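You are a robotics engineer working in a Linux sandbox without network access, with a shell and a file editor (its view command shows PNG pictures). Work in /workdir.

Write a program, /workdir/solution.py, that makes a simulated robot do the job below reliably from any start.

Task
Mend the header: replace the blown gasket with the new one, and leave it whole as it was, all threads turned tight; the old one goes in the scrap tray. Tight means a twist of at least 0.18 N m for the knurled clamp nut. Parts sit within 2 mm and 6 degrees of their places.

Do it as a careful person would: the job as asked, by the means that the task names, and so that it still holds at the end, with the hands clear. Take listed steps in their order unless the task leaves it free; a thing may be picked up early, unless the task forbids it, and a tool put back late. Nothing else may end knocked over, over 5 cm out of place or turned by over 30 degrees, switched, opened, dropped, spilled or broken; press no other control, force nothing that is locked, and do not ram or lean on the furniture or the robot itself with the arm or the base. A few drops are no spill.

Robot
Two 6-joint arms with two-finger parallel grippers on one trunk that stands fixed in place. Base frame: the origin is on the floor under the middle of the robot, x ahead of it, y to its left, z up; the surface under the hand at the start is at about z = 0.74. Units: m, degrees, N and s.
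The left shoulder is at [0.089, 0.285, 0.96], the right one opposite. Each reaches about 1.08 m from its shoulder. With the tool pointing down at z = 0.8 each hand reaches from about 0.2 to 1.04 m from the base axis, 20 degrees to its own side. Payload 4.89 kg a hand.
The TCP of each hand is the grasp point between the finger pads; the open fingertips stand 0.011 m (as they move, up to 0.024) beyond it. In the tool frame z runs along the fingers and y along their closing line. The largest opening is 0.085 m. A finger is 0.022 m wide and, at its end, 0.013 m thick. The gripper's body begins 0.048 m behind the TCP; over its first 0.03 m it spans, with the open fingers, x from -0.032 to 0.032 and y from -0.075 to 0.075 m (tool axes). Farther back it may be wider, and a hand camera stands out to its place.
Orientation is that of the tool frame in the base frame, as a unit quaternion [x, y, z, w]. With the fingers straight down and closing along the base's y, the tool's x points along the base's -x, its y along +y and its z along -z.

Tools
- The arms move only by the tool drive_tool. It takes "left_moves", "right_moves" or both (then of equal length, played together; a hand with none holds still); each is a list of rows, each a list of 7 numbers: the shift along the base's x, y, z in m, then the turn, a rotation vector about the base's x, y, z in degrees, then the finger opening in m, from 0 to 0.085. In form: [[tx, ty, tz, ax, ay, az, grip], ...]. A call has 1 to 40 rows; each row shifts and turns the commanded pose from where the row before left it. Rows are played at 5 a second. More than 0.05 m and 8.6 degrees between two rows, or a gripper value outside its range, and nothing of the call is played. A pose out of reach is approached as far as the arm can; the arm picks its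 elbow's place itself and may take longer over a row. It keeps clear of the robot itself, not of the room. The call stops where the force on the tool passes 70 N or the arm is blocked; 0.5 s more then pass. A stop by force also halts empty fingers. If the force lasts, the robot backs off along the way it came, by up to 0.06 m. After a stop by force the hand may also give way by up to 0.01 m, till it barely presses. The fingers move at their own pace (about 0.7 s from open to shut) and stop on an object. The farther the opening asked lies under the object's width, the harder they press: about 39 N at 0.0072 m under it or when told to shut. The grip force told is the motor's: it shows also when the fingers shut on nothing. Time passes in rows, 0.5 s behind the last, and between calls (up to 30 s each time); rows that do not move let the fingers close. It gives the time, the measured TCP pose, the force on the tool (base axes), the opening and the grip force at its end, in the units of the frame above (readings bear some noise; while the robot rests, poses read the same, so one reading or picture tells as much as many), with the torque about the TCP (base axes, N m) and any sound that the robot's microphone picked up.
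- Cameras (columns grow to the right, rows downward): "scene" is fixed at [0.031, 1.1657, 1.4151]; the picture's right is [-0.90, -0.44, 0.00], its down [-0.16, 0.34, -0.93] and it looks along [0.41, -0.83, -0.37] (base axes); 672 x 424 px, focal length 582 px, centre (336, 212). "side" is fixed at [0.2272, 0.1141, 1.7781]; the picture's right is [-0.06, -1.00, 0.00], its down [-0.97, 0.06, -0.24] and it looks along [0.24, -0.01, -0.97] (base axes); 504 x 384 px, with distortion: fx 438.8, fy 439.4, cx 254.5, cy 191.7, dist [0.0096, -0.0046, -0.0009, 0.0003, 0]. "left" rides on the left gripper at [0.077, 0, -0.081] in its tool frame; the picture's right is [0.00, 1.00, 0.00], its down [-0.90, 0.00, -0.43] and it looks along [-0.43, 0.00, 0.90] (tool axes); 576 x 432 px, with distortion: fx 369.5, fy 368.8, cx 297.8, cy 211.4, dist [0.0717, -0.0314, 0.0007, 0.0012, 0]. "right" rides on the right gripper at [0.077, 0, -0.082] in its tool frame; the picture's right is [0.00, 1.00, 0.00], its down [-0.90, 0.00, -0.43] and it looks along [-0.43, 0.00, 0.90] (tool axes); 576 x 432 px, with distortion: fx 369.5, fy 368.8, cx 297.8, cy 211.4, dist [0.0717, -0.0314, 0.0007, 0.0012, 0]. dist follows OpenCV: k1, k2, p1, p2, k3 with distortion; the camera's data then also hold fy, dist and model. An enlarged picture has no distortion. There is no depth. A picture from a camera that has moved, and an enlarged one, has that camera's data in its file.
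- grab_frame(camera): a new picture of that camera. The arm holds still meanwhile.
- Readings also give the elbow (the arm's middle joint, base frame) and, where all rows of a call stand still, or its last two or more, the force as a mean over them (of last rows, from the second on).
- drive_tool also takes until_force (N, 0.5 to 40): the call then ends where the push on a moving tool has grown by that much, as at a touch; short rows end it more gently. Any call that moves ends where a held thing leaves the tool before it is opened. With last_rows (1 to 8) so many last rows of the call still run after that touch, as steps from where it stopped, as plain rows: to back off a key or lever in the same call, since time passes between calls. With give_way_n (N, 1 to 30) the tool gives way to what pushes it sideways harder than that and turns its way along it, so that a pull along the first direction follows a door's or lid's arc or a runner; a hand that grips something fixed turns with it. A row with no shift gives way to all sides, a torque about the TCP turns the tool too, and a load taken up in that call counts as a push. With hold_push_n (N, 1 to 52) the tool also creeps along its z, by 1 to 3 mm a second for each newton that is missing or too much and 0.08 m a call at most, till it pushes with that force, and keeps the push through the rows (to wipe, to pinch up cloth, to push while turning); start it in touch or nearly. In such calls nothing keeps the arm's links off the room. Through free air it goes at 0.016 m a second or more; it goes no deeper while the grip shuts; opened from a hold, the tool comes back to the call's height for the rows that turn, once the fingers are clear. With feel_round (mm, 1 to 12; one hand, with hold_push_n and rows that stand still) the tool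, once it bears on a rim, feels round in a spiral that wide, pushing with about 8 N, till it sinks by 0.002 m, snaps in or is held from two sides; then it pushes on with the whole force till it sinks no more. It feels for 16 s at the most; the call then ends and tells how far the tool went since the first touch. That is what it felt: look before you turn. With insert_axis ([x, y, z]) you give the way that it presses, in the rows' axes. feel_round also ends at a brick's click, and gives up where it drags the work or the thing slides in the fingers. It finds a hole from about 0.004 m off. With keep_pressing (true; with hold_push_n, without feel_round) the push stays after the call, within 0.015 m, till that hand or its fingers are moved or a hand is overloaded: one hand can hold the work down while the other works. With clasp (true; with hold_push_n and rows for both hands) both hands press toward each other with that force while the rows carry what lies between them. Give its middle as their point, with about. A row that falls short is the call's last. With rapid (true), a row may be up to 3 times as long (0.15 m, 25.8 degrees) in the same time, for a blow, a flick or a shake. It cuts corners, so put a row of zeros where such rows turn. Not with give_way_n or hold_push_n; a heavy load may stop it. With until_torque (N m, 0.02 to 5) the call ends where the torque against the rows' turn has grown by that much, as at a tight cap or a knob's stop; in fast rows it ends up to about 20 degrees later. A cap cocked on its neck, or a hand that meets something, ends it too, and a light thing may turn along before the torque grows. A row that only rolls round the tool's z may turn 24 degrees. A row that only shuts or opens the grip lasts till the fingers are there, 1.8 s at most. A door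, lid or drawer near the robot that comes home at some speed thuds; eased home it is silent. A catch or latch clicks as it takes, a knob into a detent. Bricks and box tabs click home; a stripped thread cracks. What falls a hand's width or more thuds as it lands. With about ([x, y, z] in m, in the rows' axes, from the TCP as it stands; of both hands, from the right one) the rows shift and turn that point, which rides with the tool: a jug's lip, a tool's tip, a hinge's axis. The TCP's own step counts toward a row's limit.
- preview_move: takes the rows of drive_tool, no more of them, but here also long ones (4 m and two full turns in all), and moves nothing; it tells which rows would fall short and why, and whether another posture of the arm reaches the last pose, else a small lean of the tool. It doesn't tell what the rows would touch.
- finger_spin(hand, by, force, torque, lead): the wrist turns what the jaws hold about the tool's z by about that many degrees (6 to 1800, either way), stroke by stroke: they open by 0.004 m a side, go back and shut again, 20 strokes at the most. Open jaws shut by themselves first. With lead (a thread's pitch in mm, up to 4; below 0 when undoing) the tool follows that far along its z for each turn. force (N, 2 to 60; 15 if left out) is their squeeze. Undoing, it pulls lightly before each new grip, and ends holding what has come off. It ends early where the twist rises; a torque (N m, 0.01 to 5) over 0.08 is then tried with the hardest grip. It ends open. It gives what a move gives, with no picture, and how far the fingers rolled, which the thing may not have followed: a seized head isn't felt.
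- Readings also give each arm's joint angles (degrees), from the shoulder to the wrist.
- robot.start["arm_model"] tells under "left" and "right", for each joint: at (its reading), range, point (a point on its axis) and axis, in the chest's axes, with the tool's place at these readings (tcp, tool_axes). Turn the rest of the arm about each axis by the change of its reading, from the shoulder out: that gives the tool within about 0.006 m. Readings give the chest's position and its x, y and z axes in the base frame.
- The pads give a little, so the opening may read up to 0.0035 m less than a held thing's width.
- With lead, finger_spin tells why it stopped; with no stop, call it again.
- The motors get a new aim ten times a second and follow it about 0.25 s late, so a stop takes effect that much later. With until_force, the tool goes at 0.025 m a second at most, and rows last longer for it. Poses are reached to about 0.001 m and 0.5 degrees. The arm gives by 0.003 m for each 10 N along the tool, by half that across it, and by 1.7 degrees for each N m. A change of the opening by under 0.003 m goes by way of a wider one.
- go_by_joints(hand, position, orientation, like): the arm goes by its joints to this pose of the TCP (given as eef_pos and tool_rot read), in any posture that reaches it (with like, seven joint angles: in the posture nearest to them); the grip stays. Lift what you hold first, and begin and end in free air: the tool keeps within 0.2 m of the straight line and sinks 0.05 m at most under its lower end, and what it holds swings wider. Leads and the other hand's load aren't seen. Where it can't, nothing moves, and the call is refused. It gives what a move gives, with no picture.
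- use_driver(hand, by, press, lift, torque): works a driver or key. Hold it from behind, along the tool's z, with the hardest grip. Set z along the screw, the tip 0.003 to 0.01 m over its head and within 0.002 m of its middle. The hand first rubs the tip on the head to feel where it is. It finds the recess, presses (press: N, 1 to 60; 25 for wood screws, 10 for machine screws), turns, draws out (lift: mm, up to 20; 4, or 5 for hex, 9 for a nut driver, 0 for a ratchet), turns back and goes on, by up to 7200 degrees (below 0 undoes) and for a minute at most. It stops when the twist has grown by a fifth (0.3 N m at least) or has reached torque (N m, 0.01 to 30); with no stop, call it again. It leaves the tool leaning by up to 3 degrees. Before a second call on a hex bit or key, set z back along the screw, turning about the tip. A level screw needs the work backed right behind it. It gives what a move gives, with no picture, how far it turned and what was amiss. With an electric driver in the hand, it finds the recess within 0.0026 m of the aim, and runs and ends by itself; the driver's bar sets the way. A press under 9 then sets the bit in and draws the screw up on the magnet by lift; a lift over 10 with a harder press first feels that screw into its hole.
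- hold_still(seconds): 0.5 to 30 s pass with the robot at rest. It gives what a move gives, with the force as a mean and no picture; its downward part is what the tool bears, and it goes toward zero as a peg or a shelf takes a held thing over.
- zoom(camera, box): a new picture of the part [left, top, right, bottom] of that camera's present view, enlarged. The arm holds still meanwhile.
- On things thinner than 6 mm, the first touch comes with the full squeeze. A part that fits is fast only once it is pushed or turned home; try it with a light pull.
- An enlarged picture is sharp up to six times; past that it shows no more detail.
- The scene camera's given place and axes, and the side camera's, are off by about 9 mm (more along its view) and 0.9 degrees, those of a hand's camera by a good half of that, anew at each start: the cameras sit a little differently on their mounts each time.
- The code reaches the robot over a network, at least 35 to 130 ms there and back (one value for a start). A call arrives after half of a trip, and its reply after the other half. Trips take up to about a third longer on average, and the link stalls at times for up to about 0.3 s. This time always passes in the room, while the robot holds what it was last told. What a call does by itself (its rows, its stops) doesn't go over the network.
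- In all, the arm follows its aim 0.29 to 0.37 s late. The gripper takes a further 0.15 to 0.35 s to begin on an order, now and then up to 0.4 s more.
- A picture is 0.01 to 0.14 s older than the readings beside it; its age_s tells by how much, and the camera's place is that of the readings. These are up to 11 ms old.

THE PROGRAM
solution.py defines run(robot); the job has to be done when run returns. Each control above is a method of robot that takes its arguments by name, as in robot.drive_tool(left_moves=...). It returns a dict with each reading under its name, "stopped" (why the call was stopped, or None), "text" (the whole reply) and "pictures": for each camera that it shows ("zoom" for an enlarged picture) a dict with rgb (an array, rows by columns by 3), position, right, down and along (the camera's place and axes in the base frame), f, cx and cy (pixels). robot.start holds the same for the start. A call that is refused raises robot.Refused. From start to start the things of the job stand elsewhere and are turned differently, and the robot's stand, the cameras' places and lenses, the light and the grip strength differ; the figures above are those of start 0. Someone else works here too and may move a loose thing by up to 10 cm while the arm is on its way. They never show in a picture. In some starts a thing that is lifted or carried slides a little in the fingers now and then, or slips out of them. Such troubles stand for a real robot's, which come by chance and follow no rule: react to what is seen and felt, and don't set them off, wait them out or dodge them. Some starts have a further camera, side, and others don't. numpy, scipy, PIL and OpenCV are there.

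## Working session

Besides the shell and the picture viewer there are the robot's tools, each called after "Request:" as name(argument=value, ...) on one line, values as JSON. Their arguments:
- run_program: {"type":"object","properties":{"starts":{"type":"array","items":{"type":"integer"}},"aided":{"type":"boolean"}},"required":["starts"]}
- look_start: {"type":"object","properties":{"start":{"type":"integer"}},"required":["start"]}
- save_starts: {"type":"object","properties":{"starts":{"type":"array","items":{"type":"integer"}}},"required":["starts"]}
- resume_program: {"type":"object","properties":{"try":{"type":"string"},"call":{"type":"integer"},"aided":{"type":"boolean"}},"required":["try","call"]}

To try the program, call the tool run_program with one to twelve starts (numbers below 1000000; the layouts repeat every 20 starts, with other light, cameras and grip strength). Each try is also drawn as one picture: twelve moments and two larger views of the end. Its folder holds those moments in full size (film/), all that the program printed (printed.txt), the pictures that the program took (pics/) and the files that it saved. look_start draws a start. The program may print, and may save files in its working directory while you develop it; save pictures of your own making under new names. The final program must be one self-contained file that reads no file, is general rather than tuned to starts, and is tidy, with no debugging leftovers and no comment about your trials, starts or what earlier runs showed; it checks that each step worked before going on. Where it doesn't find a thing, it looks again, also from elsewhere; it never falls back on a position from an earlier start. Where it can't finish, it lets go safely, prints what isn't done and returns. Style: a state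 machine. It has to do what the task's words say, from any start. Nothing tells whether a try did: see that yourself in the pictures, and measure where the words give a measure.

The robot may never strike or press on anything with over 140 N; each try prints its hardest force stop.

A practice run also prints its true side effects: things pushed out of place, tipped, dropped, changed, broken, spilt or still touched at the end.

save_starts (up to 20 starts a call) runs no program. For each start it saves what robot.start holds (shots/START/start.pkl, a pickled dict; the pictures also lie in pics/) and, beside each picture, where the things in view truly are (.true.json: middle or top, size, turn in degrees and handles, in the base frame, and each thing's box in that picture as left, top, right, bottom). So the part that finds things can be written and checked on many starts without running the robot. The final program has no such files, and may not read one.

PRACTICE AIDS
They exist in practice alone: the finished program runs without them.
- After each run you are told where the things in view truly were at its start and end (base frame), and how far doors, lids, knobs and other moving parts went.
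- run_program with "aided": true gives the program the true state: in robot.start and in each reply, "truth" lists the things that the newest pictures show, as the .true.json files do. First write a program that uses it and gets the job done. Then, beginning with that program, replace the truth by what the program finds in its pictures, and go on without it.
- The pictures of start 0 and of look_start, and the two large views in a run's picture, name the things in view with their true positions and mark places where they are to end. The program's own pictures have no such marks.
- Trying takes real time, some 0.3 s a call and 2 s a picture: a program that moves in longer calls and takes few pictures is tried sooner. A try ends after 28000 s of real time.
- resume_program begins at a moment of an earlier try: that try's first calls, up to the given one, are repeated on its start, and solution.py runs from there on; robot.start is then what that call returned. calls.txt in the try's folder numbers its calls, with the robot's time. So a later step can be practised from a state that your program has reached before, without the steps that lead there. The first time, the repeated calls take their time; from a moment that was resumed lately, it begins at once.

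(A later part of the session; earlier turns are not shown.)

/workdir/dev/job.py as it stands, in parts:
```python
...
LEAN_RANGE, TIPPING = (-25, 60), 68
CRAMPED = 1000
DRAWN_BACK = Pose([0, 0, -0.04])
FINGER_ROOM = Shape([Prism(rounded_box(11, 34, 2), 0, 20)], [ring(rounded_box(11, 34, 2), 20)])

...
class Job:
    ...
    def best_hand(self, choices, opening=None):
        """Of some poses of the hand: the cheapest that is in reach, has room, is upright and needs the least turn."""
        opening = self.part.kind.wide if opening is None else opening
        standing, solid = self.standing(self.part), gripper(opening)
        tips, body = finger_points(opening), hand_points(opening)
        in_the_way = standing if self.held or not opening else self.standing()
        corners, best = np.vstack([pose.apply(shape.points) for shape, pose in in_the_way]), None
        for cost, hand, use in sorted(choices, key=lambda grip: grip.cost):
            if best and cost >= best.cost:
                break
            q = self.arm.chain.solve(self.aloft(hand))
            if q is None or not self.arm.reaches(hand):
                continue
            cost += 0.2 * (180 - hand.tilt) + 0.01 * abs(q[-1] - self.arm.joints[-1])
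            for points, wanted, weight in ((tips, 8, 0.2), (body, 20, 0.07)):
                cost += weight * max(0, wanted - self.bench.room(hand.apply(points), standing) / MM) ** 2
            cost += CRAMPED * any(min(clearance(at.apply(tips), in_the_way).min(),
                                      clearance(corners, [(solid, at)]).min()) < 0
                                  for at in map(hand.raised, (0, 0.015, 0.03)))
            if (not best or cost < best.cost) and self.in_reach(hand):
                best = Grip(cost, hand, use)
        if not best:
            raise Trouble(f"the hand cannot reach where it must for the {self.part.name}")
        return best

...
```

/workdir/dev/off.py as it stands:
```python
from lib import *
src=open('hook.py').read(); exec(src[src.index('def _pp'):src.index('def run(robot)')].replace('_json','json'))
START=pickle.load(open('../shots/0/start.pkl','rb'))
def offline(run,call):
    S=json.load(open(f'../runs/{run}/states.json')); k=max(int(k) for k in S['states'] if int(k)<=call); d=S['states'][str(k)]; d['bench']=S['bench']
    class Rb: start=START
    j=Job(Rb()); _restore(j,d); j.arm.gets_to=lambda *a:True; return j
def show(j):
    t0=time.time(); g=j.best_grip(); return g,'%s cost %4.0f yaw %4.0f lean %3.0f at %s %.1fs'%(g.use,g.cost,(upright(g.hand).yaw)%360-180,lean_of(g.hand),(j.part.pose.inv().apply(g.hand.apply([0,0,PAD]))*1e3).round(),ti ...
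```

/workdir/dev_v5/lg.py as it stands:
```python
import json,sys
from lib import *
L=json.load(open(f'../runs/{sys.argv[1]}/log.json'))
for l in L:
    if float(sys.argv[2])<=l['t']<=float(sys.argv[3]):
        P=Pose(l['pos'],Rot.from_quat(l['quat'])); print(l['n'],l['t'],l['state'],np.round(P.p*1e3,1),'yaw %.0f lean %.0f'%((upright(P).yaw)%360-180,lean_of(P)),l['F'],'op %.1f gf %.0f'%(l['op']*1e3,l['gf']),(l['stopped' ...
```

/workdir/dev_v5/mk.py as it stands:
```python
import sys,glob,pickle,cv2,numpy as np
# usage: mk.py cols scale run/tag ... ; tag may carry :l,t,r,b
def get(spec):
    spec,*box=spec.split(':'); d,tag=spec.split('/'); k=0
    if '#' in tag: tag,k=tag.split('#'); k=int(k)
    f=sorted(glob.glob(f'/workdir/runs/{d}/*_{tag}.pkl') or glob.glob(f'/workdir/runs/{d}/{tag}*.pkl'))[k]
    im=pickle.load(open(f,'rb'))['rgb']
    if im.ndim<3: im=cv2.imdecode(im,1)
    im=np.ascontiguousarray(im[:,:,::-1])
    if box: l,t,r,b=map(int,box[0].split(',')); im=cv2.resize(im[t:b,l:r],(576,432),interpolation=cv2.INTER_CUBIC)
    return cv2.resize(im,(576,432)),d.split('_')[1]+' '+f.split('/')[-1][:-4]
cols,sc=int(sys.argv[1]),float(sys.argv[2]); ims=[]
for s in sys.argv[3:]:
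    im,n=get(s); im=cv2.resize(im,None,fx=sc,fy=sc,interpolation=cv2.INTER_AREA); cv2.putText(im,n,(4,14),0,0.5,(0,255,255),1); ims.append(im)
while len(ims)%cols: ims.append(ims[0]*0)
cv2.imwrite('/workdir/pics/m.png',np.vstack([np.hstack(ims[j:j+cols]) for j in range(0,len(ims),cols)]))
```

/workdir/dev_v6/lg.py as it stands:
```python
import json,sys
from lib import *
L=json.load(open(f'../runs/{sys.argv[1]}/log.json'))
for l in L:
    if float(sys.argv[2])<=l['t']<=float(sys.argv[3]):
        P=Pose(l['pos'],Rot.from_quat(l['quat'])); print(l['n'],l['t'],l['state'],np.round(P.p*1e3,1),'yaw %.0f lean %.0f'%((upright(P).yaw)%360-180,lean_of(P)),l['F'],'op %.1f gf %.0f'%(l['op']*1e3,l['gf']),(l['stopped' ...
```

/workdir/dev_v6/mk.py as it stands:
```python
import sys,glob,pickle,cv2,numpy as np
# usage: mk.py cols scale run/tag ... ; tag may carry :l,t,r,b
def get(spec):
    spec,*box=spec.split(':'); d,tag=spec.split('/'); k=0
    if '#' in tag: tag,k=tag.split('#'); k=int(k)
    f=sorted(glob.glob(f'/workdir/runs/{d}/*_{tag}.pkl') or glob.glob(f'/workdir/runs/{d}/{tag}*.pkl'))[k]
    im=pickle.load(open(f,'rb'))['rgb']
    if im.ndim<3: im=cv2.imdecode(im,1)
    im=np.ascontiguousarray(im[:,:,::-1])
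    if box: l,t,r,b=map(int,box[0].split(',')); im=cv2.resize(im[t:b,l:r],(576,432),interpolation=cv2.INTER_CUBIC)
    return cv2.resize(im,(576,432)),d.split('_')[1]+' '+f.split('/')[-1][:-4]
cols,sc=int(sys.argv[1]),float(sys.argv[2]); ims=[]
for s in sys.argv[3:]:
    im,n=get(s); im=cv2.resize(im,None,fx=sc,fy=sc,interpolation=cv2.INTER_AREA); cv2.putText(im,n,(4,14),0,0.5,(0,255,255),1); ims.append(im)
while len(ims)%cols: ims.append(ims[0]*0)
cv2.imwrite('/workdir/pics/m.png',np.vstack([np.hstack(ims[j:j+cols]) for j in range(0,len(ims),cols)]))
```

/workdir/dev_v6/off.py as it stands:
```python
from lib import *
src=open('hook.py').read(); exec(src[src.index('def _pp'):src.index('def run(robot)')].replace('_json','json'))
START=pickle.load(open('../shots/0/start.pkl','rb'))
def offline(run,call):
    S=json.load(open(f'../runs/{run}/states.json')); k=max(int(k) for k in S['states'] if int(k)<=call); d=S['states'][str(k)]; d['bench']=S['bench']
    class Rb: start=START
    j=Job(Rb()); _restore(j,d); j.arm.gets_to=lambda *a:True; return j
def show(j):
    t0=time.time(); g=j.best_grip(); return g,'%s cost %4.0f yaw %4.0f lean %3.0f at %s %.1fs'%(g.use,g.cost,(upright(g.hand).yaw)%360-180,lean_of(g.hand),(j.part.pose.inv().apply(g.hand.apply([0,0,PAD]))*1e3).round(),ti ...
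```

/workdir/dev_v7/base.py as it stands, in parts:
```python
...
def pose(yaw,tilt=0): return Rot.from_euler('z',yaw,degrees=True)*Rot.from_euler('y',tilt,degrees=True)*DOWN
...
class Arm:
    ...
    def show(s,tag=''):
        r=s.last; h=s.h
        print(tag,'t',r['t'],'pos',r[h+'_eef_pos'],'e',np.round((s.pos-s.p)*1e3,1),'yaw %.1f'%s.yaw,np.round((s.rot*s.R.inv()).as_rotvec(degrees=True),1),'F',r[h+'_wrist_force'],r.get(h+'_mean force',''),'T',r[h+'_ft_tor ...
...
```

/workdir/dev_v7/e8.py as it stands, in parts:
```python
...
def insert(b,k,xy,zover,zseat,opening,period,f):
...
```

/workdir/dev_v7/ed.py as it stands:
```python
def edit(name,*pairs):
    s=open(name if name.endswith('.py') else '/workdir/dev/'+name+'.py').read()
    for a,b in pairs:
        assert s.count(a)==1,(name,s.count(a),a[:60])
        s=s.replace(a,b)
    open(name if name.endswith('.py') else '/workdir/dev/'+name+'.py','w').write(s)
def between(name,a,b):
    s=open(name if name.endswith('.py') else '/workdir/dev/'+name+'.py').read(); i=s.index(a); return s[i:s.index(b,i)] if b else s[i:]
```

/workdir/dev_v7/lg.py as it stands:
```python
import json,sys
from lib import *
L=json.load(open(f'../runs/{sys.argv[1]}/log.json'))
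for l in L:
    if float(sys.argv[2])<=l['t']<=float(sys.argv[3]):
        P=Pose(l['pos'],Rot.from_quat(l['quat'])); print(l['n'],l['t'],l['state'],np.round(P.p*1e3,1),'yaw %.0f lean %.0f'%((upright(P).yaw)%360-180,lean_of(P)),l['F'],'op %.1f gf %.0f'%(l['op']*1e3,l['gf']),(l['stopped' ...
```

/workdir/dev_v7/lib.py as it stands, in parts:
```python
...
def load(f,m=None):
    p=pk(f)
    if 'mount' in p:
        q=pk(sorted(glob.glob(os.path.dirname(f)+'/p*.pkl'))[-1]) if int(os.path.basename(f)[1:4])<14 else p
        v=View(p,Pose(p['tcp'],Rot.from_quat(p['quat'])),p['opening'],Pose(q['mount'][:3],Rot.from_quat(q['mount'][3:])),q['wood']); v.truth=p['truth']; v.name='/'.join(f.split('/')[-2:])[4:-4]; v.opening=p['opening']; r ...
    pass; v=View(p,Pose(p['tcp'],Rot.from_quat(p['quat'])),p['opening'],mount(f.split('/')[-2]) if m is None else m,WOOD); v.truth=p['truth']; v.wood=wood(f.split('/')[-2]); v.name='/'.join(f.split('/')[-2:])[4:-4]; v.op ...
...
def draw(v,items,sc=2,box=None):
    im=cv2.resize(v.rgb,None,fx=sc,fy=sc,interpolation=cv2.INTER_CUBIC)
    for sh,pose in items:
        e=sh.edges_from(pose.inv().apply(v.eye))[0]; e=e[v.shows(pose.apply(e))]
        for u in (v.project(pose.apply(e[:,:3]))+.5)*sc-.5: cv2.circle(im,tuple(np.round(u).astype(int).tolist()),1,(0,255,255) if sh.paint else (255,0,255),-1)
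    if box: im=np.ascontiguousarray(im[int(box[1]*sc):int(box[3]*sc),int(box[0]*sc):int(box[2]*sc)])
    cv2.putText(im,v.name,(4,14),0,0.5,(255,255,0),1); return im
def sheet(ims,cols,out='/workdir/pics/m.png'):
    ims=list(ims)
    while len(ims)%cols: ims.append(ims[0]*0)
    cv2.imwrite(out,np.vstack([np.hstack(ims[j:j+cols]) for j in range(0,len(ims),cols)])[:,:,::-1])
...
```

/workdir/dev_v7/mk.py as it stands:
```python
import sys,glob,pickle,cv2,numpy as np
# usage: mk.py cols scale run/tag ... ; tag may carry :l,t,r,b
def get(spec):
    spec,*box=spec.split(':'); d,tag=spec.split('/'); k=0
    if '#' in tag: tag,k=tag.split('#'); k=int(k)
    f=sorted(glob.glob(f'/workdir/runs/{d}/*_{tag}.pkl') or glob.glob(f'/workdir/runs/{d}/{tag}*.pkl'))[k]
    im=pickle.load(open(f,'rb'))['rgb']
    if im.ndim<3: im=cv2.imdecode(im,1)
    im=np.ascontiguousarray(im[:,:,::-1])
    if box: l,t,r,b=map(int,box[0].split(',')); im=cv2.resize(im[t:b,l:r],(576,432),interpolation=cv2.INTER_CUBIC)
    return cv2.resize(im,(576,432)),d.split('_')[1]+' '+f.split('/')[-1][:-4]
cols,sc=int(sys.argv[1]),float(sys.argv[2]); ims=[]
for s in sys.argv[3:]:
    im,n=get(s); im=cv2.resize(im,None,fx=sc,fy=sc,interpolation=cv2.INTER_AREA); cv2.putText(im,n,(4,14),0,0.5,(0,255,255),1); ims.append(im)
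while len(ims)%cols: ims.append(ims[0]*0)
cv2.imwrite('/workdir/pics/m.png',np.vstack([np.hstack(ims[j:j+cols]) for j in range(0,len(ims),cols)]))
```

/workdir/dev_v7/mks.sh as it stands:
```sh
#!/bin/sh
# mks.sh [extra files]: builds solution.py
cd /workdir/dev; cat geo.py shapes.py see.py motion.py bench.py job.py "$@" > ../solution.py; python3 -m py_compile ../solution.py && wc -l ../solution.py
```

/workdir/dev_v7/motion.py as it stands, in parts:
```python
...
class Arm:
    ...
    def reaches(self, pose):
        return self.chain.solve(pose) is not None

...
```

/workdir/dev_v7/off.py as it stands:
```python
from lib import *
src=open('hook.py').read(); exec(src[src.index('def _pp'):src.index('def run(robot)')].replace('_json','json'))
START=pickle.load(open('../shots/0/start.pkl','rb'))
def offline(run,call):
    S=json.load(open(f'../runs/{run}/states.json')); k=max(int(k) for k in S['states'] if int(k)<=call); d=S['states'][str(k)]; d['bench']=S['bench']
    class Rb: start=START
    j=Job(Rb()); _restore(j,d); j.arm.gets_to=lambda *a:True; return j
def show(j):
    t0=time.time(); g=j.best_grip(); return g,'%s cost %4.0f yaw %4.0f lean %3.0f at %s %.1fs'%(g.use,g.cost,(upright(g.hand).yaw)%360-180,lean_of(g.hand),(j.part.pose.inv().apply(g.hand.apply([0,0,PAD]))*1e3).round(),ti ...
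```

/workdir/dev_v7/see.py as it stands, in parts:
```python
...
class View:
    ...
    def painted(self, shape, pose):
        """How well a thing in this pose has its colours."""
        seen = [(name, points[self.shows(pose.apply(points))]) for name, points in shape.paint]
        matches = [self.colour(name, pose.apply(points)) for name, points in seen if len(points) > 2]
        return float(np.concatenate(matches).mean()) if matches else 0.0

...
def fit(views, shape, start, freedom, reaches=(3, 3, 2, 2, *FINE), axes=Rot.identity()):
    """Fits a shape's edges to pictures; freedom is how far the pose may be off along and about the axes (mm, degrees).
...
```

```bash
cd /workdir/dev; grep -v "   fit\|  pic\|search" ../runs/053_start92/trace.txt | cut -c1-150 | head -50
```

```text
0 #0 FIND_HEADER yoke the header at [808.2 -94.6 739.6] yaw -90.0 tilt 0.3
546 #2 FIND yoke the header at [809.8 -33.2 773.2] yaw -108.0 tilt 179.6 err [-0.3 -0.1 -0.8] -0.0 tilt 180
546 #3   grip turn cost 75 yaw -18 lean -25 [793. -64. 782.]
559 #5 GRASP yoke the header at [809.5 -32.5 773.1] yaw -108.3 tilt 179.6 err [-0.4  0.4 -0.9] -0.3 tilt 180
559 #6   grip turn cost 75 yaw -18 lean -25 [792. -64. 782.]
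570 #13 LIFT yoke the header at [809.7 -32.4 773.1] yaw -108.2 tilt 179.7 err [-0.2  0.6 -0.9] -0.2 tilt 180
576 #16   hold True [-2.3 35.5 13.9] at [811.8 -31.7 877.5] yaw -107.8 tilt 179.5 err [ 0.6  0.3 -1.5] 0.2 tilt 180
576 #16 SET_RIGHT yoke the header at [811.8 -31.7 877.5] yaw -107.8 tilt 179.5 err [ 0.6  0.3 -1.5] 0.2 tilt 180
604 #23   stop [0.7249, 0.1461, 0.7649] [-0.1, 0.0, -0.1] [-0.14, 0.18, 0.02] the force on the tool changed by as much as was asked; the c
612 #27 FIND yoke the header at [761.  137.6 756. ] yaw 150.1 tilt 95.6 err [3.5 4.2 3.3] -0.9 tilt 83
612 #31   grip shift cost 88 yaw -120 lean 0 [733. 160. 771.]
616 #33 GRASP yoke the header at [757.7 133.3 748.7] yaw 150.8 tilt 83.8 err [-0.1  0.1 -0.5] -0.2 tilt 83
616 #39   grip shift cost 84 yaw -119 lean 0 [730. 155. 765.]
632 #44 LIFT yoke the header at [757.6 133.1 748.7] yaw 151.0 tilt 83.8 err [-0.2  0.9 -0.4] -0.0 tilt 83
638 #47   hold True [-5.4 35.5 16.2] at [756.4 132.4 872.8] yaw 151.1 tilt 83.6 err [ 0.6  0.2 -0.3] 0.1 tilt 83
638 #47 SET_RIGHT yoke the header at [756.4 132.4 872.8] yaw 151.1 tilt 83.6 err [ 0.6  0.2 -0.3] 0.1 tilt 83
669 #55   stop [0.7966, 0.1307, 0.7646] [-0.4, -0.4, -2.1] [-0.01, 0.0, 0.04] the force on the tool changed by as much as was asked; the c
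673 #57 FIND yoke the header at [802.2 166.2 748.6] yaw -89.7 tilt 83.6 err [-0.7  0.1 -0.5] 0.3 tilt 83
673 #59   grip turn cost 40 yaw -360 lean -32 [788. 201. 770.]
676 #61 GRASP yoke the header at [802.2 165.7 748.8] yaw -90.1 tilt 84.1 err [-0.7 -0.3 -0.5] -0.1 tilt 83
676 #63   grip turn cost 40 yaw -0 lean -32 [788. 201. 770.]
685 #68 LIFT yoke the header at [802.7 165.5 748.7] yaw -90.5 tilt 83.7 err [-0.2  0.6 -0.4] -0.5 tilt 83
691 #71   hold True [ -0.4 -35.   25.7] at [802.  164.5 866.7] yaw -90.4 tilt 82.8 err [-0.9  0.6 -0.1] -0.4 tilt 83
691 #71 PUT_ON yoke the header at [802.  164.5 866.7] yaw -90.4 tilt 82.8 err [-0.9  0.6 -0.1] -0.4 tilt 83
700 #74   hold True [ -0.5 -35.1  25.9] at [876.2 126.5 875.4] yaw 90.0 tilt 0.4 err [0.3 0.4 0.4] 0.0 tilt 0
704 #80   hold True [ -0.6 -35.2  25.9] at [876.9 125.6 834. ] yaw 90.0 tilt 0.1 err [ 0.9 -0.5  0. ] 0.0 tilt 1
707 #83   hold True [ -0.6 -35.2  26. ] at [877.  125.5 824.8] yaw 89.8 tilt 0.2 err [-0.1 -0.5 -0.2] -0.2 tilt 1
707 #83   thread_on True
709 #84   stop [0.8571, 0.0905, 0.832] [2.7, -3.3, -2.1] [-0.08, 0.02, -0.07] the force on the tool changed by as much as was asked; the c
716 #88 FIND yoke the header at [876.9 125.  780.4] yaw 90.0 tilt 0.0 err [-0.1 -1.  -0.6] 0.0 tilt 0
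716 #90   grip work cost 6 yaw -90 lean 0 [877. 125. 828.]
720 #92 FIND first nut the header at [867.3   3.6 739.4] yaw -135.2 tilt 0.2 err [ 0.3 -0.4 -0.6] -0.2 tilt 0
720 #95   grip work cost 2 yaw -285 lean 0 [867.   4. 767.]
727 #97 GRASP first nut the header at [867.3   3.9 739.4] yaw -135.6 tilt 0.2 err [ 0.3 -0.1 -0.6] 0.4 tilt 0
727 #100   grip work cost 0 yaw -286 lean 0 [867.   4. 767.]
737 #106 LIFT first nut the header at [867.    4.1 739.4] yaw -135.6 tilt 0.2 err [-0.   0.1 -0.6] 0.4 tilt 1
744 #109   hold True [ 0.1 -0.  25.2] at [866.1   3.5 864.5] yaw -135.6 tilt 0.6 err [ 0.1 -0.5 -0.5] 0.4 tilt 1
744 #109 PUT_ON first nut the header at [866.1   3.5 864.5] yaw -135.6 tilt 0.6 err [ 0.1 -0.5 -0.5] 0.4 tilt 1
747 #114   hold True [ 0.1  0.  25.5] at [877.7  90.6 864.8] yaw -120.1 tilt 0.5 err [-0.3 -0.4 -0.2] -0.1 tilt 1
750 #120   hold True [ 0.2  0.1 25.3] at [877.   89.5 834.2] yaw -120.0 tilt 0.3 err [ 0.1 -0.5 -0.8] -0.0 tilt 1
753 #125   hold True [ 0.5  0.1 25. ] at [877.   89.3 823.5] yaw -120.0 tilt 0.6 err [ 0.1 -0.7 -0.5] 0.0 tilt 1
753 #125   thread_on True
754 #126   stop [0.8773, 0.09, 0.8475] [0.8, -0.7, 0.0] [0.01, 0.01, -0.03] the force on the tool changed by as much as was asked; the c
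757 #128 FIND first nut the header at [876.9  89.5 822.5] yaw -120.0 tilt 0.6 err [ 0.  -0.5  0.5] 0.0 tilt 0
757 #131   grip work cost 1 yaw -270 lean 0 [877.  90. 850.]
759 #133 SCREW_DOWN first nut the header at [876.9  90.  821.2] yaw -120.7 tilt 0.6 err [ 0.   0.  -0.8] 0.3 tilt 0
830 #153   stop [0.8766, 0.0901, 0.8401] [-3.0, 4.2, 0.5] [-0.01, 0.05, -0.09] the torque grew by the amount asked; the commanded pose is n
850 #160   stop [0.8773, 0.0899, 0.8438] [-0.1, 0.3, 0.2] [-0.01, 0.02, -0.06] the twist at the wrist rose to the torque asked for
850 #160 FIND second nut the header at [726.7 215.4 739.4] yaw -106.0 tilt 0.3 err [ 0.7  0.4 -0.6] 0.0 tilt 0
850 #164   grip work cost 0 yaw -16 lean 0 [727. 215. 767.]
```

```bash
cd /workdir/dev; grep -n "DROP" ../runs/048_start95/trace.txt; awk '/DROP/{f=1} f' ../runs/048_start95/trace.txt | grep -v "   fit\|preview" | cut -c1-150 | sed -n 1,200p | grep -n "casting\|grip\|stop\|askew" | grep -v "search\|pic" | head -70
```

```text
354:701 #389   DROP casting [0.388 0.073 0.89 ]
596:1092 #627   DROP casting [0.221 0.013 0.87 ]
1:701 #389   DROP casting [0.388 0.073 0.89 ]
2:701 #389 RECOVER casting the header at [306.2  71.5 840.3] yaw -47.2 tilt 0.7 err [110.4  81.  101. ] 12.8 tilt 180
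5:740 #397   askew None
8:765 #403   askew None
11:801 #408   askew 0.75
21:811 #414 FIND casting the header at [241.4  24.3 772. ] yaw -60.3 tilt 177.8 err [-0.2  0.3 -1.6] -0.3 tilt 180
22:811 #415   grip turn cost 74 yaw -330 lean -25 [208.   5. 767.]
25:835 #417 GRASP casting the header at [242.3  24.7 771.6] yaw -60.4 tilt 178.1 err [ 0.6  0.6 -1.8] -0.4 tilt 180
26:835 #418   grip turn cost 74 yaw -330 lean -25 [209.   6. 767.]
28:841 #422 FIND casting the header at [242.3  24.7 771.6] yaw -60.4 tilt 178.1 err [ 0.6  0.6 -1.8] -0.4 tilt 180
29:841 #425   grip turn cost 81 yaw -330 lean -11 [212.   8. 772.]
32:846 #428 GRASP casting the header at [242.1  24.6 771.6] yaw -60.5 tilt 178.2 err [ 0.4  0.5 -1.8] -0.5 tilt 180
33:846 #431   grip turn cost 81 yaw -330 lean -11 [212.   8. 772.]
35:854 #436 FIND casting the header at [242.1  24.6 771.6] yaw -60.5 tilt 178.2 err [ 0.4  0.5 -1.8] -0.5 tilt 180
36:854 #438   grip turn cost 82 yaw -330 lean -25 [209.   6. 767.]
39:858 #441 GRASP casting the header at [242.1  24.6 771.6] yaw -60.4 tilt 178.2 err [ 0.3  0.6 -1.8] -0.4 tilt 180
40:858 #443   grip turn cost 82 yaw -330 lean -25 [209.   6. 767.]
42:866 #449 FIND casting the header at [242.1  24.6 771.6] yaw -60.4 tilt 178.2 err [ 0.3  0.6 -1.8] -0.4 tilt 180
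43:866 #452   grip turn cost 89 yaw -330 lean -11 [212.   8. 772.]
46:871 #455 GRASP casting the header at [242.2  24.4 771.6] yaw -60.5 tilt 178.1 err [ 0.5  0.3 -1.8] -0.5 tilt 180
47:871 #458   grip turn cost 89 yaw -330 lean -11 [212.   7. 772.]
49:880 #464 FIND casting the header at [242.2  24.4 771.6] yaw -60.5 tilt 178.1 err [ 0.5  0.3 -1.8] -0.5 tilt 180
50:880 #466   grip turn cost 90 yaw -330 lean -25 [209.   6. 767.]
53:884 #469 GRASP casting the header at [242.1  24.6 771.6] yaw -60.4 tilt 178.1 err [ 0.4  0.5 -1.8] -0.4 tilt 180
54:884 #471   grip turn cost 90 yaw -330 lean -25 [209.   6. 767.]
55:884 #471 DRAG casting the header at [242.1  24.6 771.6] yaw -60.4 tilt 178.1 err [ 0.4  0.5 -1.8] -0.4 tilt 180
56:894 #477   stop [0.2292, 0.0178, 0.797] [0.1, -0.6, -0.1] [-0.01, 0.02, 0.0] the force on the tool changed by as much as was asked; the c
59:899 #481 FIND casting the header at [254.2  38.4 771.6] yaw -60.4 tilt 178.1 err [ 9.5 12.4 -1.8] 0.6 tilt 180
60:899 #482   grip turn cost 80 yaw -330 lean -25 [221.  20. 767.]
63:902 #484 GRASP casting the header at [245.7  27.  771.4] yaw -61.0 tilt 179.1 err [ 0.6  1.1 -1.6] -0.0 tilt 180
64:902 #485   grip turn cost 73 yaw -331 lean -25 [212.   8. 767.]
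66:925 #492 FIND casting the header at [245.7  27.  771.4] yaw -61.0 tilt 179.1 err [ 0.6  1.1 -1.6] -0.0 tilt 180
67:925 #495   grip turn cost 80 yaw -331 lean -11 [215.  10. 773.]
70:930 #498 GRASP casting the header at [245.5  26.9 771.5] yaw -61.1 tilt 178.7 err [ 0.4  1.  -1.7] -0.1 tilt 180
71:930 #501   grip turn cost 80 yaw -331 lean -11 [215.  10. 772.]
73:936 #505 FIND casting the header at [245.5  26.9 771.5] yaw -61.1 tilt 178.7 err [ 0.4  1.  -1.7] -0.1 tilt 180
74:936 #507   grip turn cost 82 yaw -331 lean -25 [212.   8. 767.]
77:941 #510 GRASP casting the header at [245.6  27.  771.5] yaw -61.1 tilt 178.4 err [ 0.7  1.1 -1.8] -0.1 tilt 180
78:941 #512   grip turn cost 82 yaw -331 lean -25 [212.   8. 767.]
80:949 #518 FIND casting the header at [245.6  27.  771.5] yaw -61.1 tilt 178.4 err [ 0.7  1.1 -1.8] -0.1 tilt 180
81:949 #521   grip turn cost 89 yaw -331 lean -11 [215.  10. 772.]
84:954 #524 GRASP casting the header at [245.2  26.5 771.6] yaw -61.2 tilt 178.2 err [ 0.3  0.7 -1.8] -0.2 tilt 180
85:954 #526   grip turn cost 90 yaw -331 lean -25 [212.   8. 767.]
86:954 #526 DRAG casting the header at [245.2  26.5 771.6] yaw -61.2 tilt 178.2 err [ 0.3  0.7 -1.8] -0.2 tilt 180
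87:963 #531   stop [0.2325, 0.0203, 0.7967] [0.3, 0.5, 0.1] [0.0, 0.0, 0.0] the force on the tool changed by as much as was asked; the c
90:968 #535 FIND casting the header at [244.9  46.9 771.6] yaw -61.2 tilt 178.2 err [ 0.  18.1 -1.8] 1.8 tilt 180
91:968 #536   grip turn cost 74 yaw -331 lean -25 [211.  28. 767.]
94:972 #538 FIND casting the header at [246.3  28.7 771.3] yaw -63.4 tilt 179.3 err [ 0.5  0.8 -1.5] -0.4 tilt 180
95:972 #539   grip turn cost 73 yaw -333 lean -25 [212.  11. 767.]
98:987 #541 GRASP casting the header at [246.5  28.6 771.4] yaw -63.4 tilt 178.8 err [ 0.9  0.8 -1.7] -0.4 tilt 180
99:987 #542   grip turn cost 73 yaw -333 lean -25 [212.  11. 767.]
101:994 #547 FIND casting the header at [246.5  28.6 771.4] yaw -63.4 tilt 178.8 err [ 0.9  0.8 -1.7] -0.4 tilt 180
102:994 #550   grip turn cost 80 yaw -333 lean -11 [215.  13. 772.]
105:999 #553 GRASP casting the header at [245.9  28.2 771.5] yaw -63.5 tilt 178.6 err [ 0.3  0.4 -1.7] -0.5 tilt 180
106:999 #555   grip turn cost 82 yaw -333 lean -25 [212.  11. 767.]
108:1009 #562 FIND casting the header at [245.9  28.2 771.5] yaw -63.5 tilt 178.6 err [ 0.3  0.4 -1.7] -0.5 tilt 180
109:1009 #565   grip turn cost 88 yaw -333 lean -11 [215.  13. 772.]
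112:1014 #568 GRASP casting the header at [245.8  28.9 771.5] yaw -63.4 tilt 178.5 err [ 0.3  1.  -1.7] -0.4 tilt 180
113:1014 #570   grip turn cost 80 yaw -333 lean -11 [215.  13. 772.]
115:1019 #573 FIND casting the header at [245.8  28.9 771.5] yaw -63.4 tilt 178.5 err [ 0.3  1.  -1.7] -0.4 tilt 180
116:1019 #576   grip turn cost 88 yaw -333 lean -11 [215.  13. 772.]
119:1024 #579 GRASP casting the header at [246.1  28.6 771.5] yaw -63.4 tilt 178.3 err [ 0.6  0.8 -1.8] -0.4 tilt 180
120:1024 #582   grip turn cost 88 yaw -333 lean -11 [215.  13. 772.]
121:1024 #582 DRAG casting the header at [246.1  28.6 771.5] yaw -63.4 tilt 178.3 err [ 0.6  0.8 -1.8] -0.4 tilt 180
122:1033 #589   stop [0.2342, 0.0233, 0.7969] [-0.3, 0.4, 0.0] [0.04, -0.01, 0.01] the force on the tool changed by as much as was asked; the c
125:1038 #593 FIND casting the header at [266.8  27.5 771.5] yaw -63.4 tilt 178.3 err [18.3  0.6 -1.8] -0.4 tilt 180
126:1038 #599   grip shift cost 122 yaw -63 lean 0 [255.  51. 783.]
129:1044 #601 FIND casting the header at [249.4  27.2 771.3] yaw -63.2 tilt 179.4 err [ 0.6  0.2 -1.5] -0.2 tilt 180
130:1044 #602   grip turn cost 75 yaw -333 lean -25 [215.  10. 767.]
133:1064 #604 GRASP casting the header at [250.   27.6 771.4] yaw -63.0 tilt 178.8 err [ 1.5  0.6 -1.7] -0.0 tilt 180
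```

```bash
cd /workdir/dev; awk '$2=="#418"{f=1} f' ../runs/048_start95/trace.txt | cut -c1-130 | head -24; python3 lg.py 048_start95 835 868 | cut -c1-170 | head -24; ls ../runs/048_start95/p0[78]*grasp*; python3 mk.py 3 0.8 048_start95/p079 048_start95/p081 048_start95/p083
```

```text
835 #418   grip turn cost 74 yaw -330 lean -25 [209.   6. 767.]
841 #422   pic p081_grasp_casting
841 #422 FIND casting the header at [242.3  24.7 771.6] yaw -60.4 tilt 178.1 err [ 0.6  0.6 -1.8] -0.4 tilt 180
841 #425   grip turn cost 81 yaw -330 lean -11 [212.   8. 772.]
846 #428   pic p082_find_casting
846 #428     fit 0.76 paint 1.00 [242.2  24.6 771.4] tilt 178
846 #428     fit 0.76 paint 1.00 [242.1  24.6 771.6] tilt 178
846 #428   search casting at [242.1  24.6 771.6] yaw -60.5 tilt 178.2 err [ 0.4  0.5 -1.8] -0.5 tilt 180
846 #428 GRASP casting the header at [242.1  24.6 771.6] yaw -60.5 tilt 178.2 err [ 0.4  0.5 -1.8] -0.5 tilt 180
846 #431   grip turn cost 81 yaw -330 lean -11 [212.   8. 772.]
854 #436   pic p083_grasp_casting
854 #436     fit 0.50 paint 0.32 [243.   25.  771.8] tilt 178
854 #436     fit 0.50 paint 0.33 [243.4  25.2 771.6] tilt 178
854 #436 FIND casting the header at [242.1  24.6 771.6] yaw -60.5 tilt 178.2 err [ 0.4  0.5 -1.8] -0.5 tilt 180
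854 #438   grip turn cost 82 yaw -330 lean -25 [209.   6. 767.]
858 #441   pic p084_find_casting
858 #441     fit 0.75 paint 0.90 [241.9  24.6 771.8] tilt 178
858 #441     fit 0.74 paint 0.90 [242.1  24.6 771.6] tilt 178
858 #441   search casting at [242.1  24.6 771.6] yaw -60.4 tilt 178.2 err [ 0.3  0.6 -1.8] -0.4 tilt 180
858 #441 GRASP casting the header at [242.1  24.6 771.6] yaw -60.4 tilt 178.2 err [ 0.3  0.6 -1.8] -0.4 tilt 180
858 #443   grip turn cost 82 yaw -330 lean -25 [209.   6. 767.]
866 #449   pic p085_grasp_casting
866 #449 FIND casting the header at [242.1  24.6 771.6] yaw -60.4 tilt 178.2 err [ 0.3  0.6 -1.8] -0.4 tilt 180
866 #452   grip turn cost 89 yaw -330 lean -11 [212.   8. 772.]
419 837.5 grasp [208.8   8.1 808.3] yaw 29 lean -25 [0.2, 0.1, 0.2] op 42.4 gf 0  
420 840.5 grasp [210.7   7.2 766.9] yaw 29 lean -25 [0.0, 0.6, 0.2] op 42.4 gf 0  
421 841.4 grasp [208.8   6.3 766.9] yaw 29 lean -25 [0.4, 0.3, 0.5] op 42.4 gf 0  
426 844.7 find [208.1   6.  893.3] yaw 29 lean -25 [-0.3, 0.0, -0.2] op 42.4 gf 0  
427 846.2 find [212.    8.3 893.1] yaw 29 lean -11 [0.4, 0.2, 0.4] op 42.4 gf 0  
432 849.0 grasp [213.3   9.2 811.4] yaw 29 lean -11 [0.5, -0.5, 0.7] op 42.4 gf 0  
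433 851.7 grasp [213.3   7.1 771.3] yaw 29 lean -11 [-0.7, -0.8, -0.2] op 42.4 gf 0  
434 852.6 grasp [212.9   7.9 771.5] yaw 29 lean -11 [-0.1, 0.6, 0.2] op 42.4 gf 0  
435 853.5 grasp [211.9   7.4 771.4] yaw 29 lean -11 [0.2, -0.5, 0.5] op 42.4 gf 0  
439 856.7 find [213.    7.6 886.9] yaw 29 lean -11 [0.5, 0.8, -1.2] op 42.4 gf 0  
440 858.2 find [211.3   6.1 887. ] yaw 29 lean -25 [-0.3, -0.2, 0.0] op 42.4 gf 0  
444 860.8 grasp [206.8   6.2 807. ] yaw 29 lean -25 [-0.3, -0.8, -0.1] op 42.4 gf 0  
445 863.5 grasp [208.4   5.1 767.6] yaw 29 lean -25 [-0.8, -0.4, 0.2] op 42.4 gf 0  
446 864.5 grasp [208.4   5.2 768.6] yaw 29 lean -25 [0.3, 0.1, -0.4] op 42.4 gf 0  
447 865.4 grasp [208.    6.1 768.6] yaw 29 lean -25 [-0.1, 0.2, 1.7] op 42.4 gf 0  
448 866.3 grasp [209.    6.5 768.9] yaw 29 lean -25 [-0.3, 0.3, -0.2] op 42.4 gf 0  
../runs/048_start95/p081_grasp_casting.pkl
../runs/048_start95/p083_grasp_casting.pkl
../runs/048_start95/p085_grasp_casting.pkl
../runs/048_start95/p087_grasp_casting.pkl
```

```bash
cd /workdir/dev; cat > t44.py <<'EOF'
from off import *
j=offline('048_start95',425); p=j.part
ims=[]
for t in ('p081','p082','p083'):
    v=load(glob.glob(f'../runs/048_start95/{t}_*')[0]); print(t,p.pose.p,p.pose.tilt)
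    s=fit([v],p.shape,p.pose,(3,3,1,1,1,3)); print(s.support, v.painted(p.shape,s.pose))
    ims.append(draw(v,[(p.shape,p.pose)],1))
sheet(ims,3)
EOF
python3 t44.py; sed -n 1,150p see.py | grep -n "def painted" -A14;  sed -n 1,150p see.py | grep -n "def shows" -A16
```

```text
p081 [0.24 0.02 0.77] 178.10531123690592
0.027164579237215585 0.0002116209527147635
p082 [0.24 0.02 0.77] 178.10531123690592
0.7529683154733742 0.9992423674560155
p083 [0.24 0.02 0.77] 178.10531123690592
0.5099235305713856 0.32163015964725455
100:    def painted(self, shape, pose):
101-        """How well a thing in this pose has its colours."""
102-        seen = [(name, points[self.shows(pose.apply(points))]) for name, points in shape.paint]
103-        matches = [self.colour(name, pose.apply(points)) for name, points in seen if len(points) > 2]
104-        return float(np.concatenate(matches).mean()) if matches else 0.0
105-
106-    def edge_maps(self, grid):
107-        """For eight directions on a level grid, how clearly an edge runs that way."""
108-        uv = self.project(grid)
109-        gx, gy = [cv2.Sobel(sample(self.lab, uv), cv2.CV_32F, *order) / 4 for order in ((0, 1), (1, 0))]
110-        xx, xy, yy = (gx * gx).sum(-1), (gx * gy).sum(-1), (gy * gy).sum(-1)
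111-        weight = (self.inside(uv) / (xx + yy + 1e-6) / (xx + yy + 7.0 ** 2)).astype(np.float32)
112-        ways = [(float(np.cos(a)), float(np.sin(a))) for a in np.arange(8) * np.pi / 8]
113-        return [cv2.GaussianBlur(cv2.dilate((s * s * xx - 2 * s * c * xy + c * c * yy) ** 2 * weight, np.ones((2, 2))),
114-                                 (3, 3), 0) for c, s in ways]
80:    def shows(self, points):
81-        return self.inside(self.project(points)) & ~hidden(points, self.eye, self.screens)
82-
83-    def tinted(self, name, tint):
84-        """How well tints match a colour, from 0 to 1."""
85-        stray = np.min([(((tint - self.wood - shade[:2]) / shade[2:]) ** 2).sum(-1) for shade in COLOURS[name]], axis=0)
86-        return 1 / (1 + stray ** 3)
87-
88-    def colour(self, name, points):
89-        """How well the picture has this colour at these points."""
90-        uv = self.project(points).reshape(-1, points.shape[-2], 2)
91-        return (self.inside(uv) * self.tinted(name, sample(self.tint, uv))).reshape(points.shape[:-1])
92-
93-    def patches(self, name, pixels):
94-        """Lines of sight to the patches of a colour that have about this radius, the fullest first."""
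95-        match = ndimage.gaussian_filter(self.tinted(name, self.tint) ** 4, 0.7 * pixels, mode="constant")
96-        peaks = np.argwhere((match == ndimage.maximum_filter(match, int(2 * pixels))) & (match > 0.2 * match.max()))
```

View /workdir/pics/m.png

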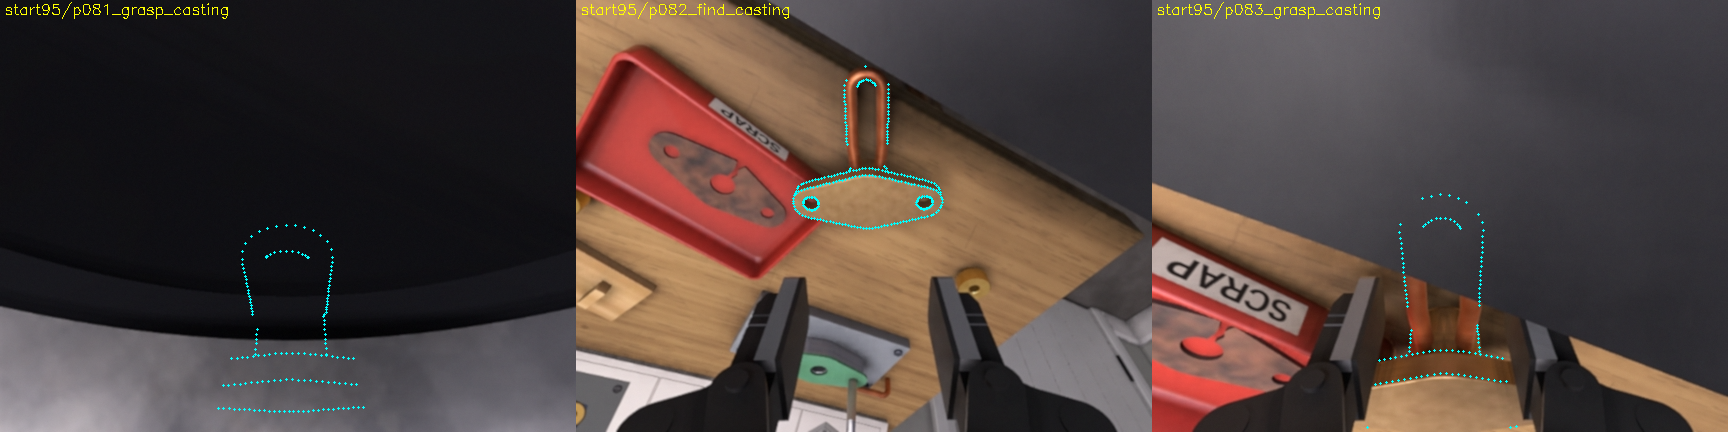

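```bash
cd /workdir/dev; cat > /tmp/e4.py <<'EOF'
import sys; sys.path.insert(0,'/workdir/dev')
from ed import *
edit('job',
('''CRAMPED = 1000
''','''CRAMPED = 1000
TRUNK = 0.155  # nearer than this to the robot's axis, the camera has no room
'''),
('''            if q is None or not self.arm.reaches(hand):
''','''            if q is None or not self.arm.reaches(hand) or np.hypot(*(hand * self.mount).p[:2]) < TRUNK:
'''))
EOF
python3 /tmp/e4.py; cat >> t44.py <<'EOF'
print(show(j)[1])
EOF
python3 t44.py | tail -1; rm -f resume.py; python3 mkres.py 048_start95 414; ./mks.sh hook.py resume.py; sed -n 412,416p ../runs/048_start95/calls.txt
```

```text
shift cost  121 yaw  -60 lean   0 at [-26.   0.   4.] 1.0s
state at 414
['casting', 'the header'] [('first nut', array([285., 146., 740.])), ('second nut', array([ 347., -144.,  741.])), ('yoke', array([ 386., -214.,  741.])), ('casting', array([241.,  24., 772.])), ('old gasket', array([293., -59., 743.])), ('new gasket', array([427.,  75., 771.])), ('scrap tray', array([293., -65., 740.]))]
1842 ../solution.py
412 809.5 s grab_frame
413 811.3 s drive_tool
414 811.4 s grab_frame
415 832.1 s preview_move
416 834.9 s drive_tool
```

Request:
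resume_program(try="048_start95", call=414, aided=true)

```text
start 95: the program ran to its end; ended at 1231 s after 229 calls; force stops 0; side effects: none; picture: runs/054_start95/film.png
truly, at the start (base frame, m): new gasket middle [0.432, -0.13, 0.759], turned -113.0 degrees; header casting middle [0.456, 0.075, 0.788], turned -90.0 degrees; clamp yoke middle [0.427, 0.075, 0.798], turned -90.0 degrees; knurled clamp nut middle [0.427, 0.11, 0.823], turned -90.0 degrees; knurled clamp nut middle [0.427, 0.04, 0.823], turned -90.0 degrees; blown gasket middle [0.427, 0.075, 0.771], turned -90.0 degrees; scrap tray top [0.291, -0.052, 0.744], turned -107.0 degrees; wet header leaflet middle [0.631, 0.005, 0.873], turned -90.0 degrees; gasket rest middle [0.432, -0.13, 0.749], turned -113.0 degrees; whistle leaflet middle [0.631, -0.435, 0.873], turned -90.0 degrees
truly, at the end (base frame, m): new gasket middle [0.432, -0.13, 0.759], turned -113.0 degrees; header casting middle [0.455, 0.075, 0.788], turned -90.0 degrees; clamp yoke middle [0.427, 0.076, 0.798], turned -90.0 degrees; knurled clamp nut middle [0.427, 0.11, 0.823], turned 57.0 degrees; knurled clamp nut middle [0.427, 0.04, 0.823], turned 24.0 degrees; blown gasket middle [0.427, 0.075, 0.771], turned -90.0 degrees; scrap tray top [0.291, -0.052, 0.744], turned -107.0 degrees; scrap tray middle [0.291, -0.052, 0.751], turned -107.0 degrees; wet header leaflet middle [0.631, 0.005, 0.873], turned -90.0 degrees; gasket rest middle [0.432, -0.13, 0.749], turned -113.0 degrees; whistle leaflet middle [0.631, -0.435, 0.873], turned -90.0 degrees; whistle bell middle [0.333, -0.535, 0.773], turned -90.0 degrees; spacer sleeve middle [0.333, -0.47, 0.771], turned -90.0 degrees; acorn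 nut middle [0.339, -0.413, 0.763], turned -90.0 degrees; valve bonnet middle [0.263, -0.485, 0.768], turned -90.0 degrees; whistle parts board middle [0.299, -0.435, 0.753], turned -90.0 degrees
The header is mended.
t 1231 previews 45 {'find': 10, 'drop': 0, 'recover': 0, 'set_right': 0, 'drag': 0, 'back_off': 0}
```

```bash
cd /workdir/dev; grep -v "   fit\|  pic\|search" ../runs/054_start95/trace.txt | cut -c1-150 | head -44
```

```text
0 #0 FIND_HEADER casting the header at [241.4  24.3 772. ] yaw -60.3 tilt 177.8
809 #2 FIND casting the header at [423.7  74.1 775.8] yaw -90.7 tilt 0.8 err [-2.3 -1.1  4.4] -0.7 tilt 0
809 #3   grip work cost 3 yaw -271 lean 0 [424.  75. 823.]
826 #5 FIND yoke the header at [ 385.8 -214.3  741.3] yaw 132.5 tilt 0.8 err [-2.1  0.9  1.3] -0.5 tilt 0
826 #7   grip work cost 7 yaw -47 lean -10 [ 384. -212.  790.]
848 #9 GRASP yoke the header at [ 387.5 -215.2  739.6] yaw 132.6 tilt 0.7 err [-0.3 -0.1 -0.4] -0.4 tilt 0
848 #10   grip work cost 3 yaw -47 lean 0 [ 388. -215.  787.]
857 #15 FIND yoke the header at [ 387.5 -215.2  739.6] yaw 132.6 tilt 0.7 err [-70.3  54.9  -0.4] 0.6 tilt 0
857 #17   grip work cost 10 yaw -47 lean -20 [ 384. -211.  789.]
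862 #20 FIND yoke the header at [ 458.3 -270.   739.8] yaw 131.5 tilt 0.5 err [ 0.1  0.1 -0.2] -0.5 tilt 0
862 #21   grip work cost 0 yaw -48 lean 0 [ 458. -270.  787.]
870 #23 GRASP yoke the header at [ 457.7 -269.1  739.7] yaw 131.6 tilt 0.4 err [-0.4  1.  -0.3] -0.4 tilt 0
870 #24   grip work cost 0 yaw -48 lean 0 [ 457. -269.  787.]
879 #29 LIFT yoke the header at [ 457.6 -269.1  739.6] yaw 131.5 tilt 0.3 err [-0.5  0.9 -0.4] -0.5 tilt 0
885 #32   hold True [-0.4  0.3 49.1] at [ 458.5 -268.3  842.5] yaw 131.6 tilt 0.2 err [ 0.5  0.7 -0.5] -0.4 tilt 0
885 #32 PUT_ON yoke the header at [ 458.5 -268.3  842.5] yaw 131.6 tilt 0.2 err [ 0.5  0.7 -0.5] -0.4 tilt 0
890 #35   hold True [-0.3  0.4 49. ] at [427.6  72.2 842. ] yaw -90.2 tilt 0.4 err [-0.3  0.2  0. ] -0.2 tilt 1
894 #41   hold True [-0.3  0.3 49. ] at [426.2  75.1 835.4] yaw -90.2 tilt 0.3 err [-0.7  0.1 -0.6] -0.2 tilt 1
898 #47   hold True [-0.3  0.4 49. ] at [425.6  76.  834.6] yaw -90.2 tilt 0.3 err [-0.4 -0.  -0.5] -0.2 tilt 1
904 #54   hold True [-0.3  0.3 49. ] at [426.8  75.2 823. ] yaw -90.2 tilt 0.4 err [-0.  -0.8  0. ] -0.2 tilt 1
904 #54   thread_on True
907 #55   stop [0.4275, 0.0755, 0.8471] [-0.1, -1.4, -2.4] [-0.03, 0.01, 0.01] the force on the tool changed by as much as was asked; the c
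908 #56   stop [0.4276, 0.0753, 0.8456] [-0.1, -0.8, -2.9] [0.0, 0.03, -0.02] the force on the tool changed by as much as was asked; the c
910 #57   stop [0.4273, 0.0751, 0.8297] [-0.2, -0.7, -2.0] [-0.01, -0.01, -0.02] the force on the tool changed by as much as was asked; the c
913 #59 FIND yoke the header at [426.9  75.2 780.5] yaw -90.0 tilt 0.0 err [-0.1 -0.8 -0.5] 0.0 tilt 0
913 #60   grip work cost 5 yaw -270 lean 0 [427.  75. 828.]
915 #62 FIND first nut the header at [285.4 145.6 740.3] yaw -104.9 tilt 0.4 err [ 0.4 -0.5  0.3] 0.1 tilt 0
915 #66   grip work cost 0 yaw -285 lean 0 [285. 145. 768.]
919 #68 GRASP first nut the header at [285.1 145.9 739.5] yaw -104.9 tilt 0.5 err [ 0.1 -0.2 -0.5] 0.1 tilt 0
919 #71   grip work cost 0 yaw -285 lean 0 [285. 146. 768.]
930 #77 LIFT first nut the header at [284.9 145.3 739.5] yaw -104.9 tilt 0.4 err [-0.1 -0.7 -0.5] 0.1 tilt 0
936 #80   hold True [ 0.9  0.4 28.5] at [283.2 144.8 859.8] yaw -104.9 tilt 0.5 err [-0.7 -0.2 -0.2] 0.1 tilt 0
936 #80 PUT_ON first nut the header at [283.2 144.8 859.8] yaw -104.9 tilt 0.5 err [-0.7 -0.2 -0.2] 0.1 tilt 0
940 #84   hold True [ 0.9  0.3 28.5] at [429.3  40.6 860.2] yaw -120.3 tilt 0.6 err [-0.7 -0.5  0.2] -0.3 tilt 1
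944 #90   hold True [ 0.9  0.3 28.5] at [427.1  40.3 833.9] yaw -120.3 tilt 0.3 err [-0.9 -0.7 -0.1] -0.3 tilt 0
946 #94   stop [0.4285, 0.0401, 0.8565] [-3.2, -0.9, 0.4] [-0.06, 0.11, 0.02] the force on the tool changed by as much as was asked; the c
948 #95   stop [0.4284, 0.04, 0.8561] [-2.9, -1.1, 0.4] [-0.01, 0.13, 0.0] the force on the tool changed by as much as was asked; the c
949 #96   stop [0.4284, 0.04, 0.8561] [-2.9, -2.9, 0.9] [-0.02, 0.11, 0.01] the force on the tool changed by as much as was asked; the c
949 #97   hold True [ 1.2  0.3 28.4] at [427.2  39.4 827.7] yaw -120.2 tilt 1.1 err [-0.7 -0.5  0.7] -0.2 tilt 1
951 #98   thread_on False
951 #99   hold True [ 1.2  0.3 28.3] at [426.9  40.9 839.6] yaw -120.1 tilt 0.4 err [-1.  -1.1  0.6] -0.1 tilt 1
956 #107   hold True [ 1.   0.2 28.4] at [426.5  40.7 834.5] yaw -120.1 tilt 1.0 err [-0.6 -0.4  0.5] -0.1 tilt 1
959 #110   stop [0.4271, 0.0395, 0.851] [0.0, -1.1, -0.7] [-0.03, 0.05, 0.01] the force on the tool changed by as much as was asked; the c
960 #112   hold True [ 1.3  0.1 28.5] at [426.1  39.3 822.5] yaw -120.1 tilt 0.4 err [-0.9 -0.6  0.5] -0.1 tilt 0
```

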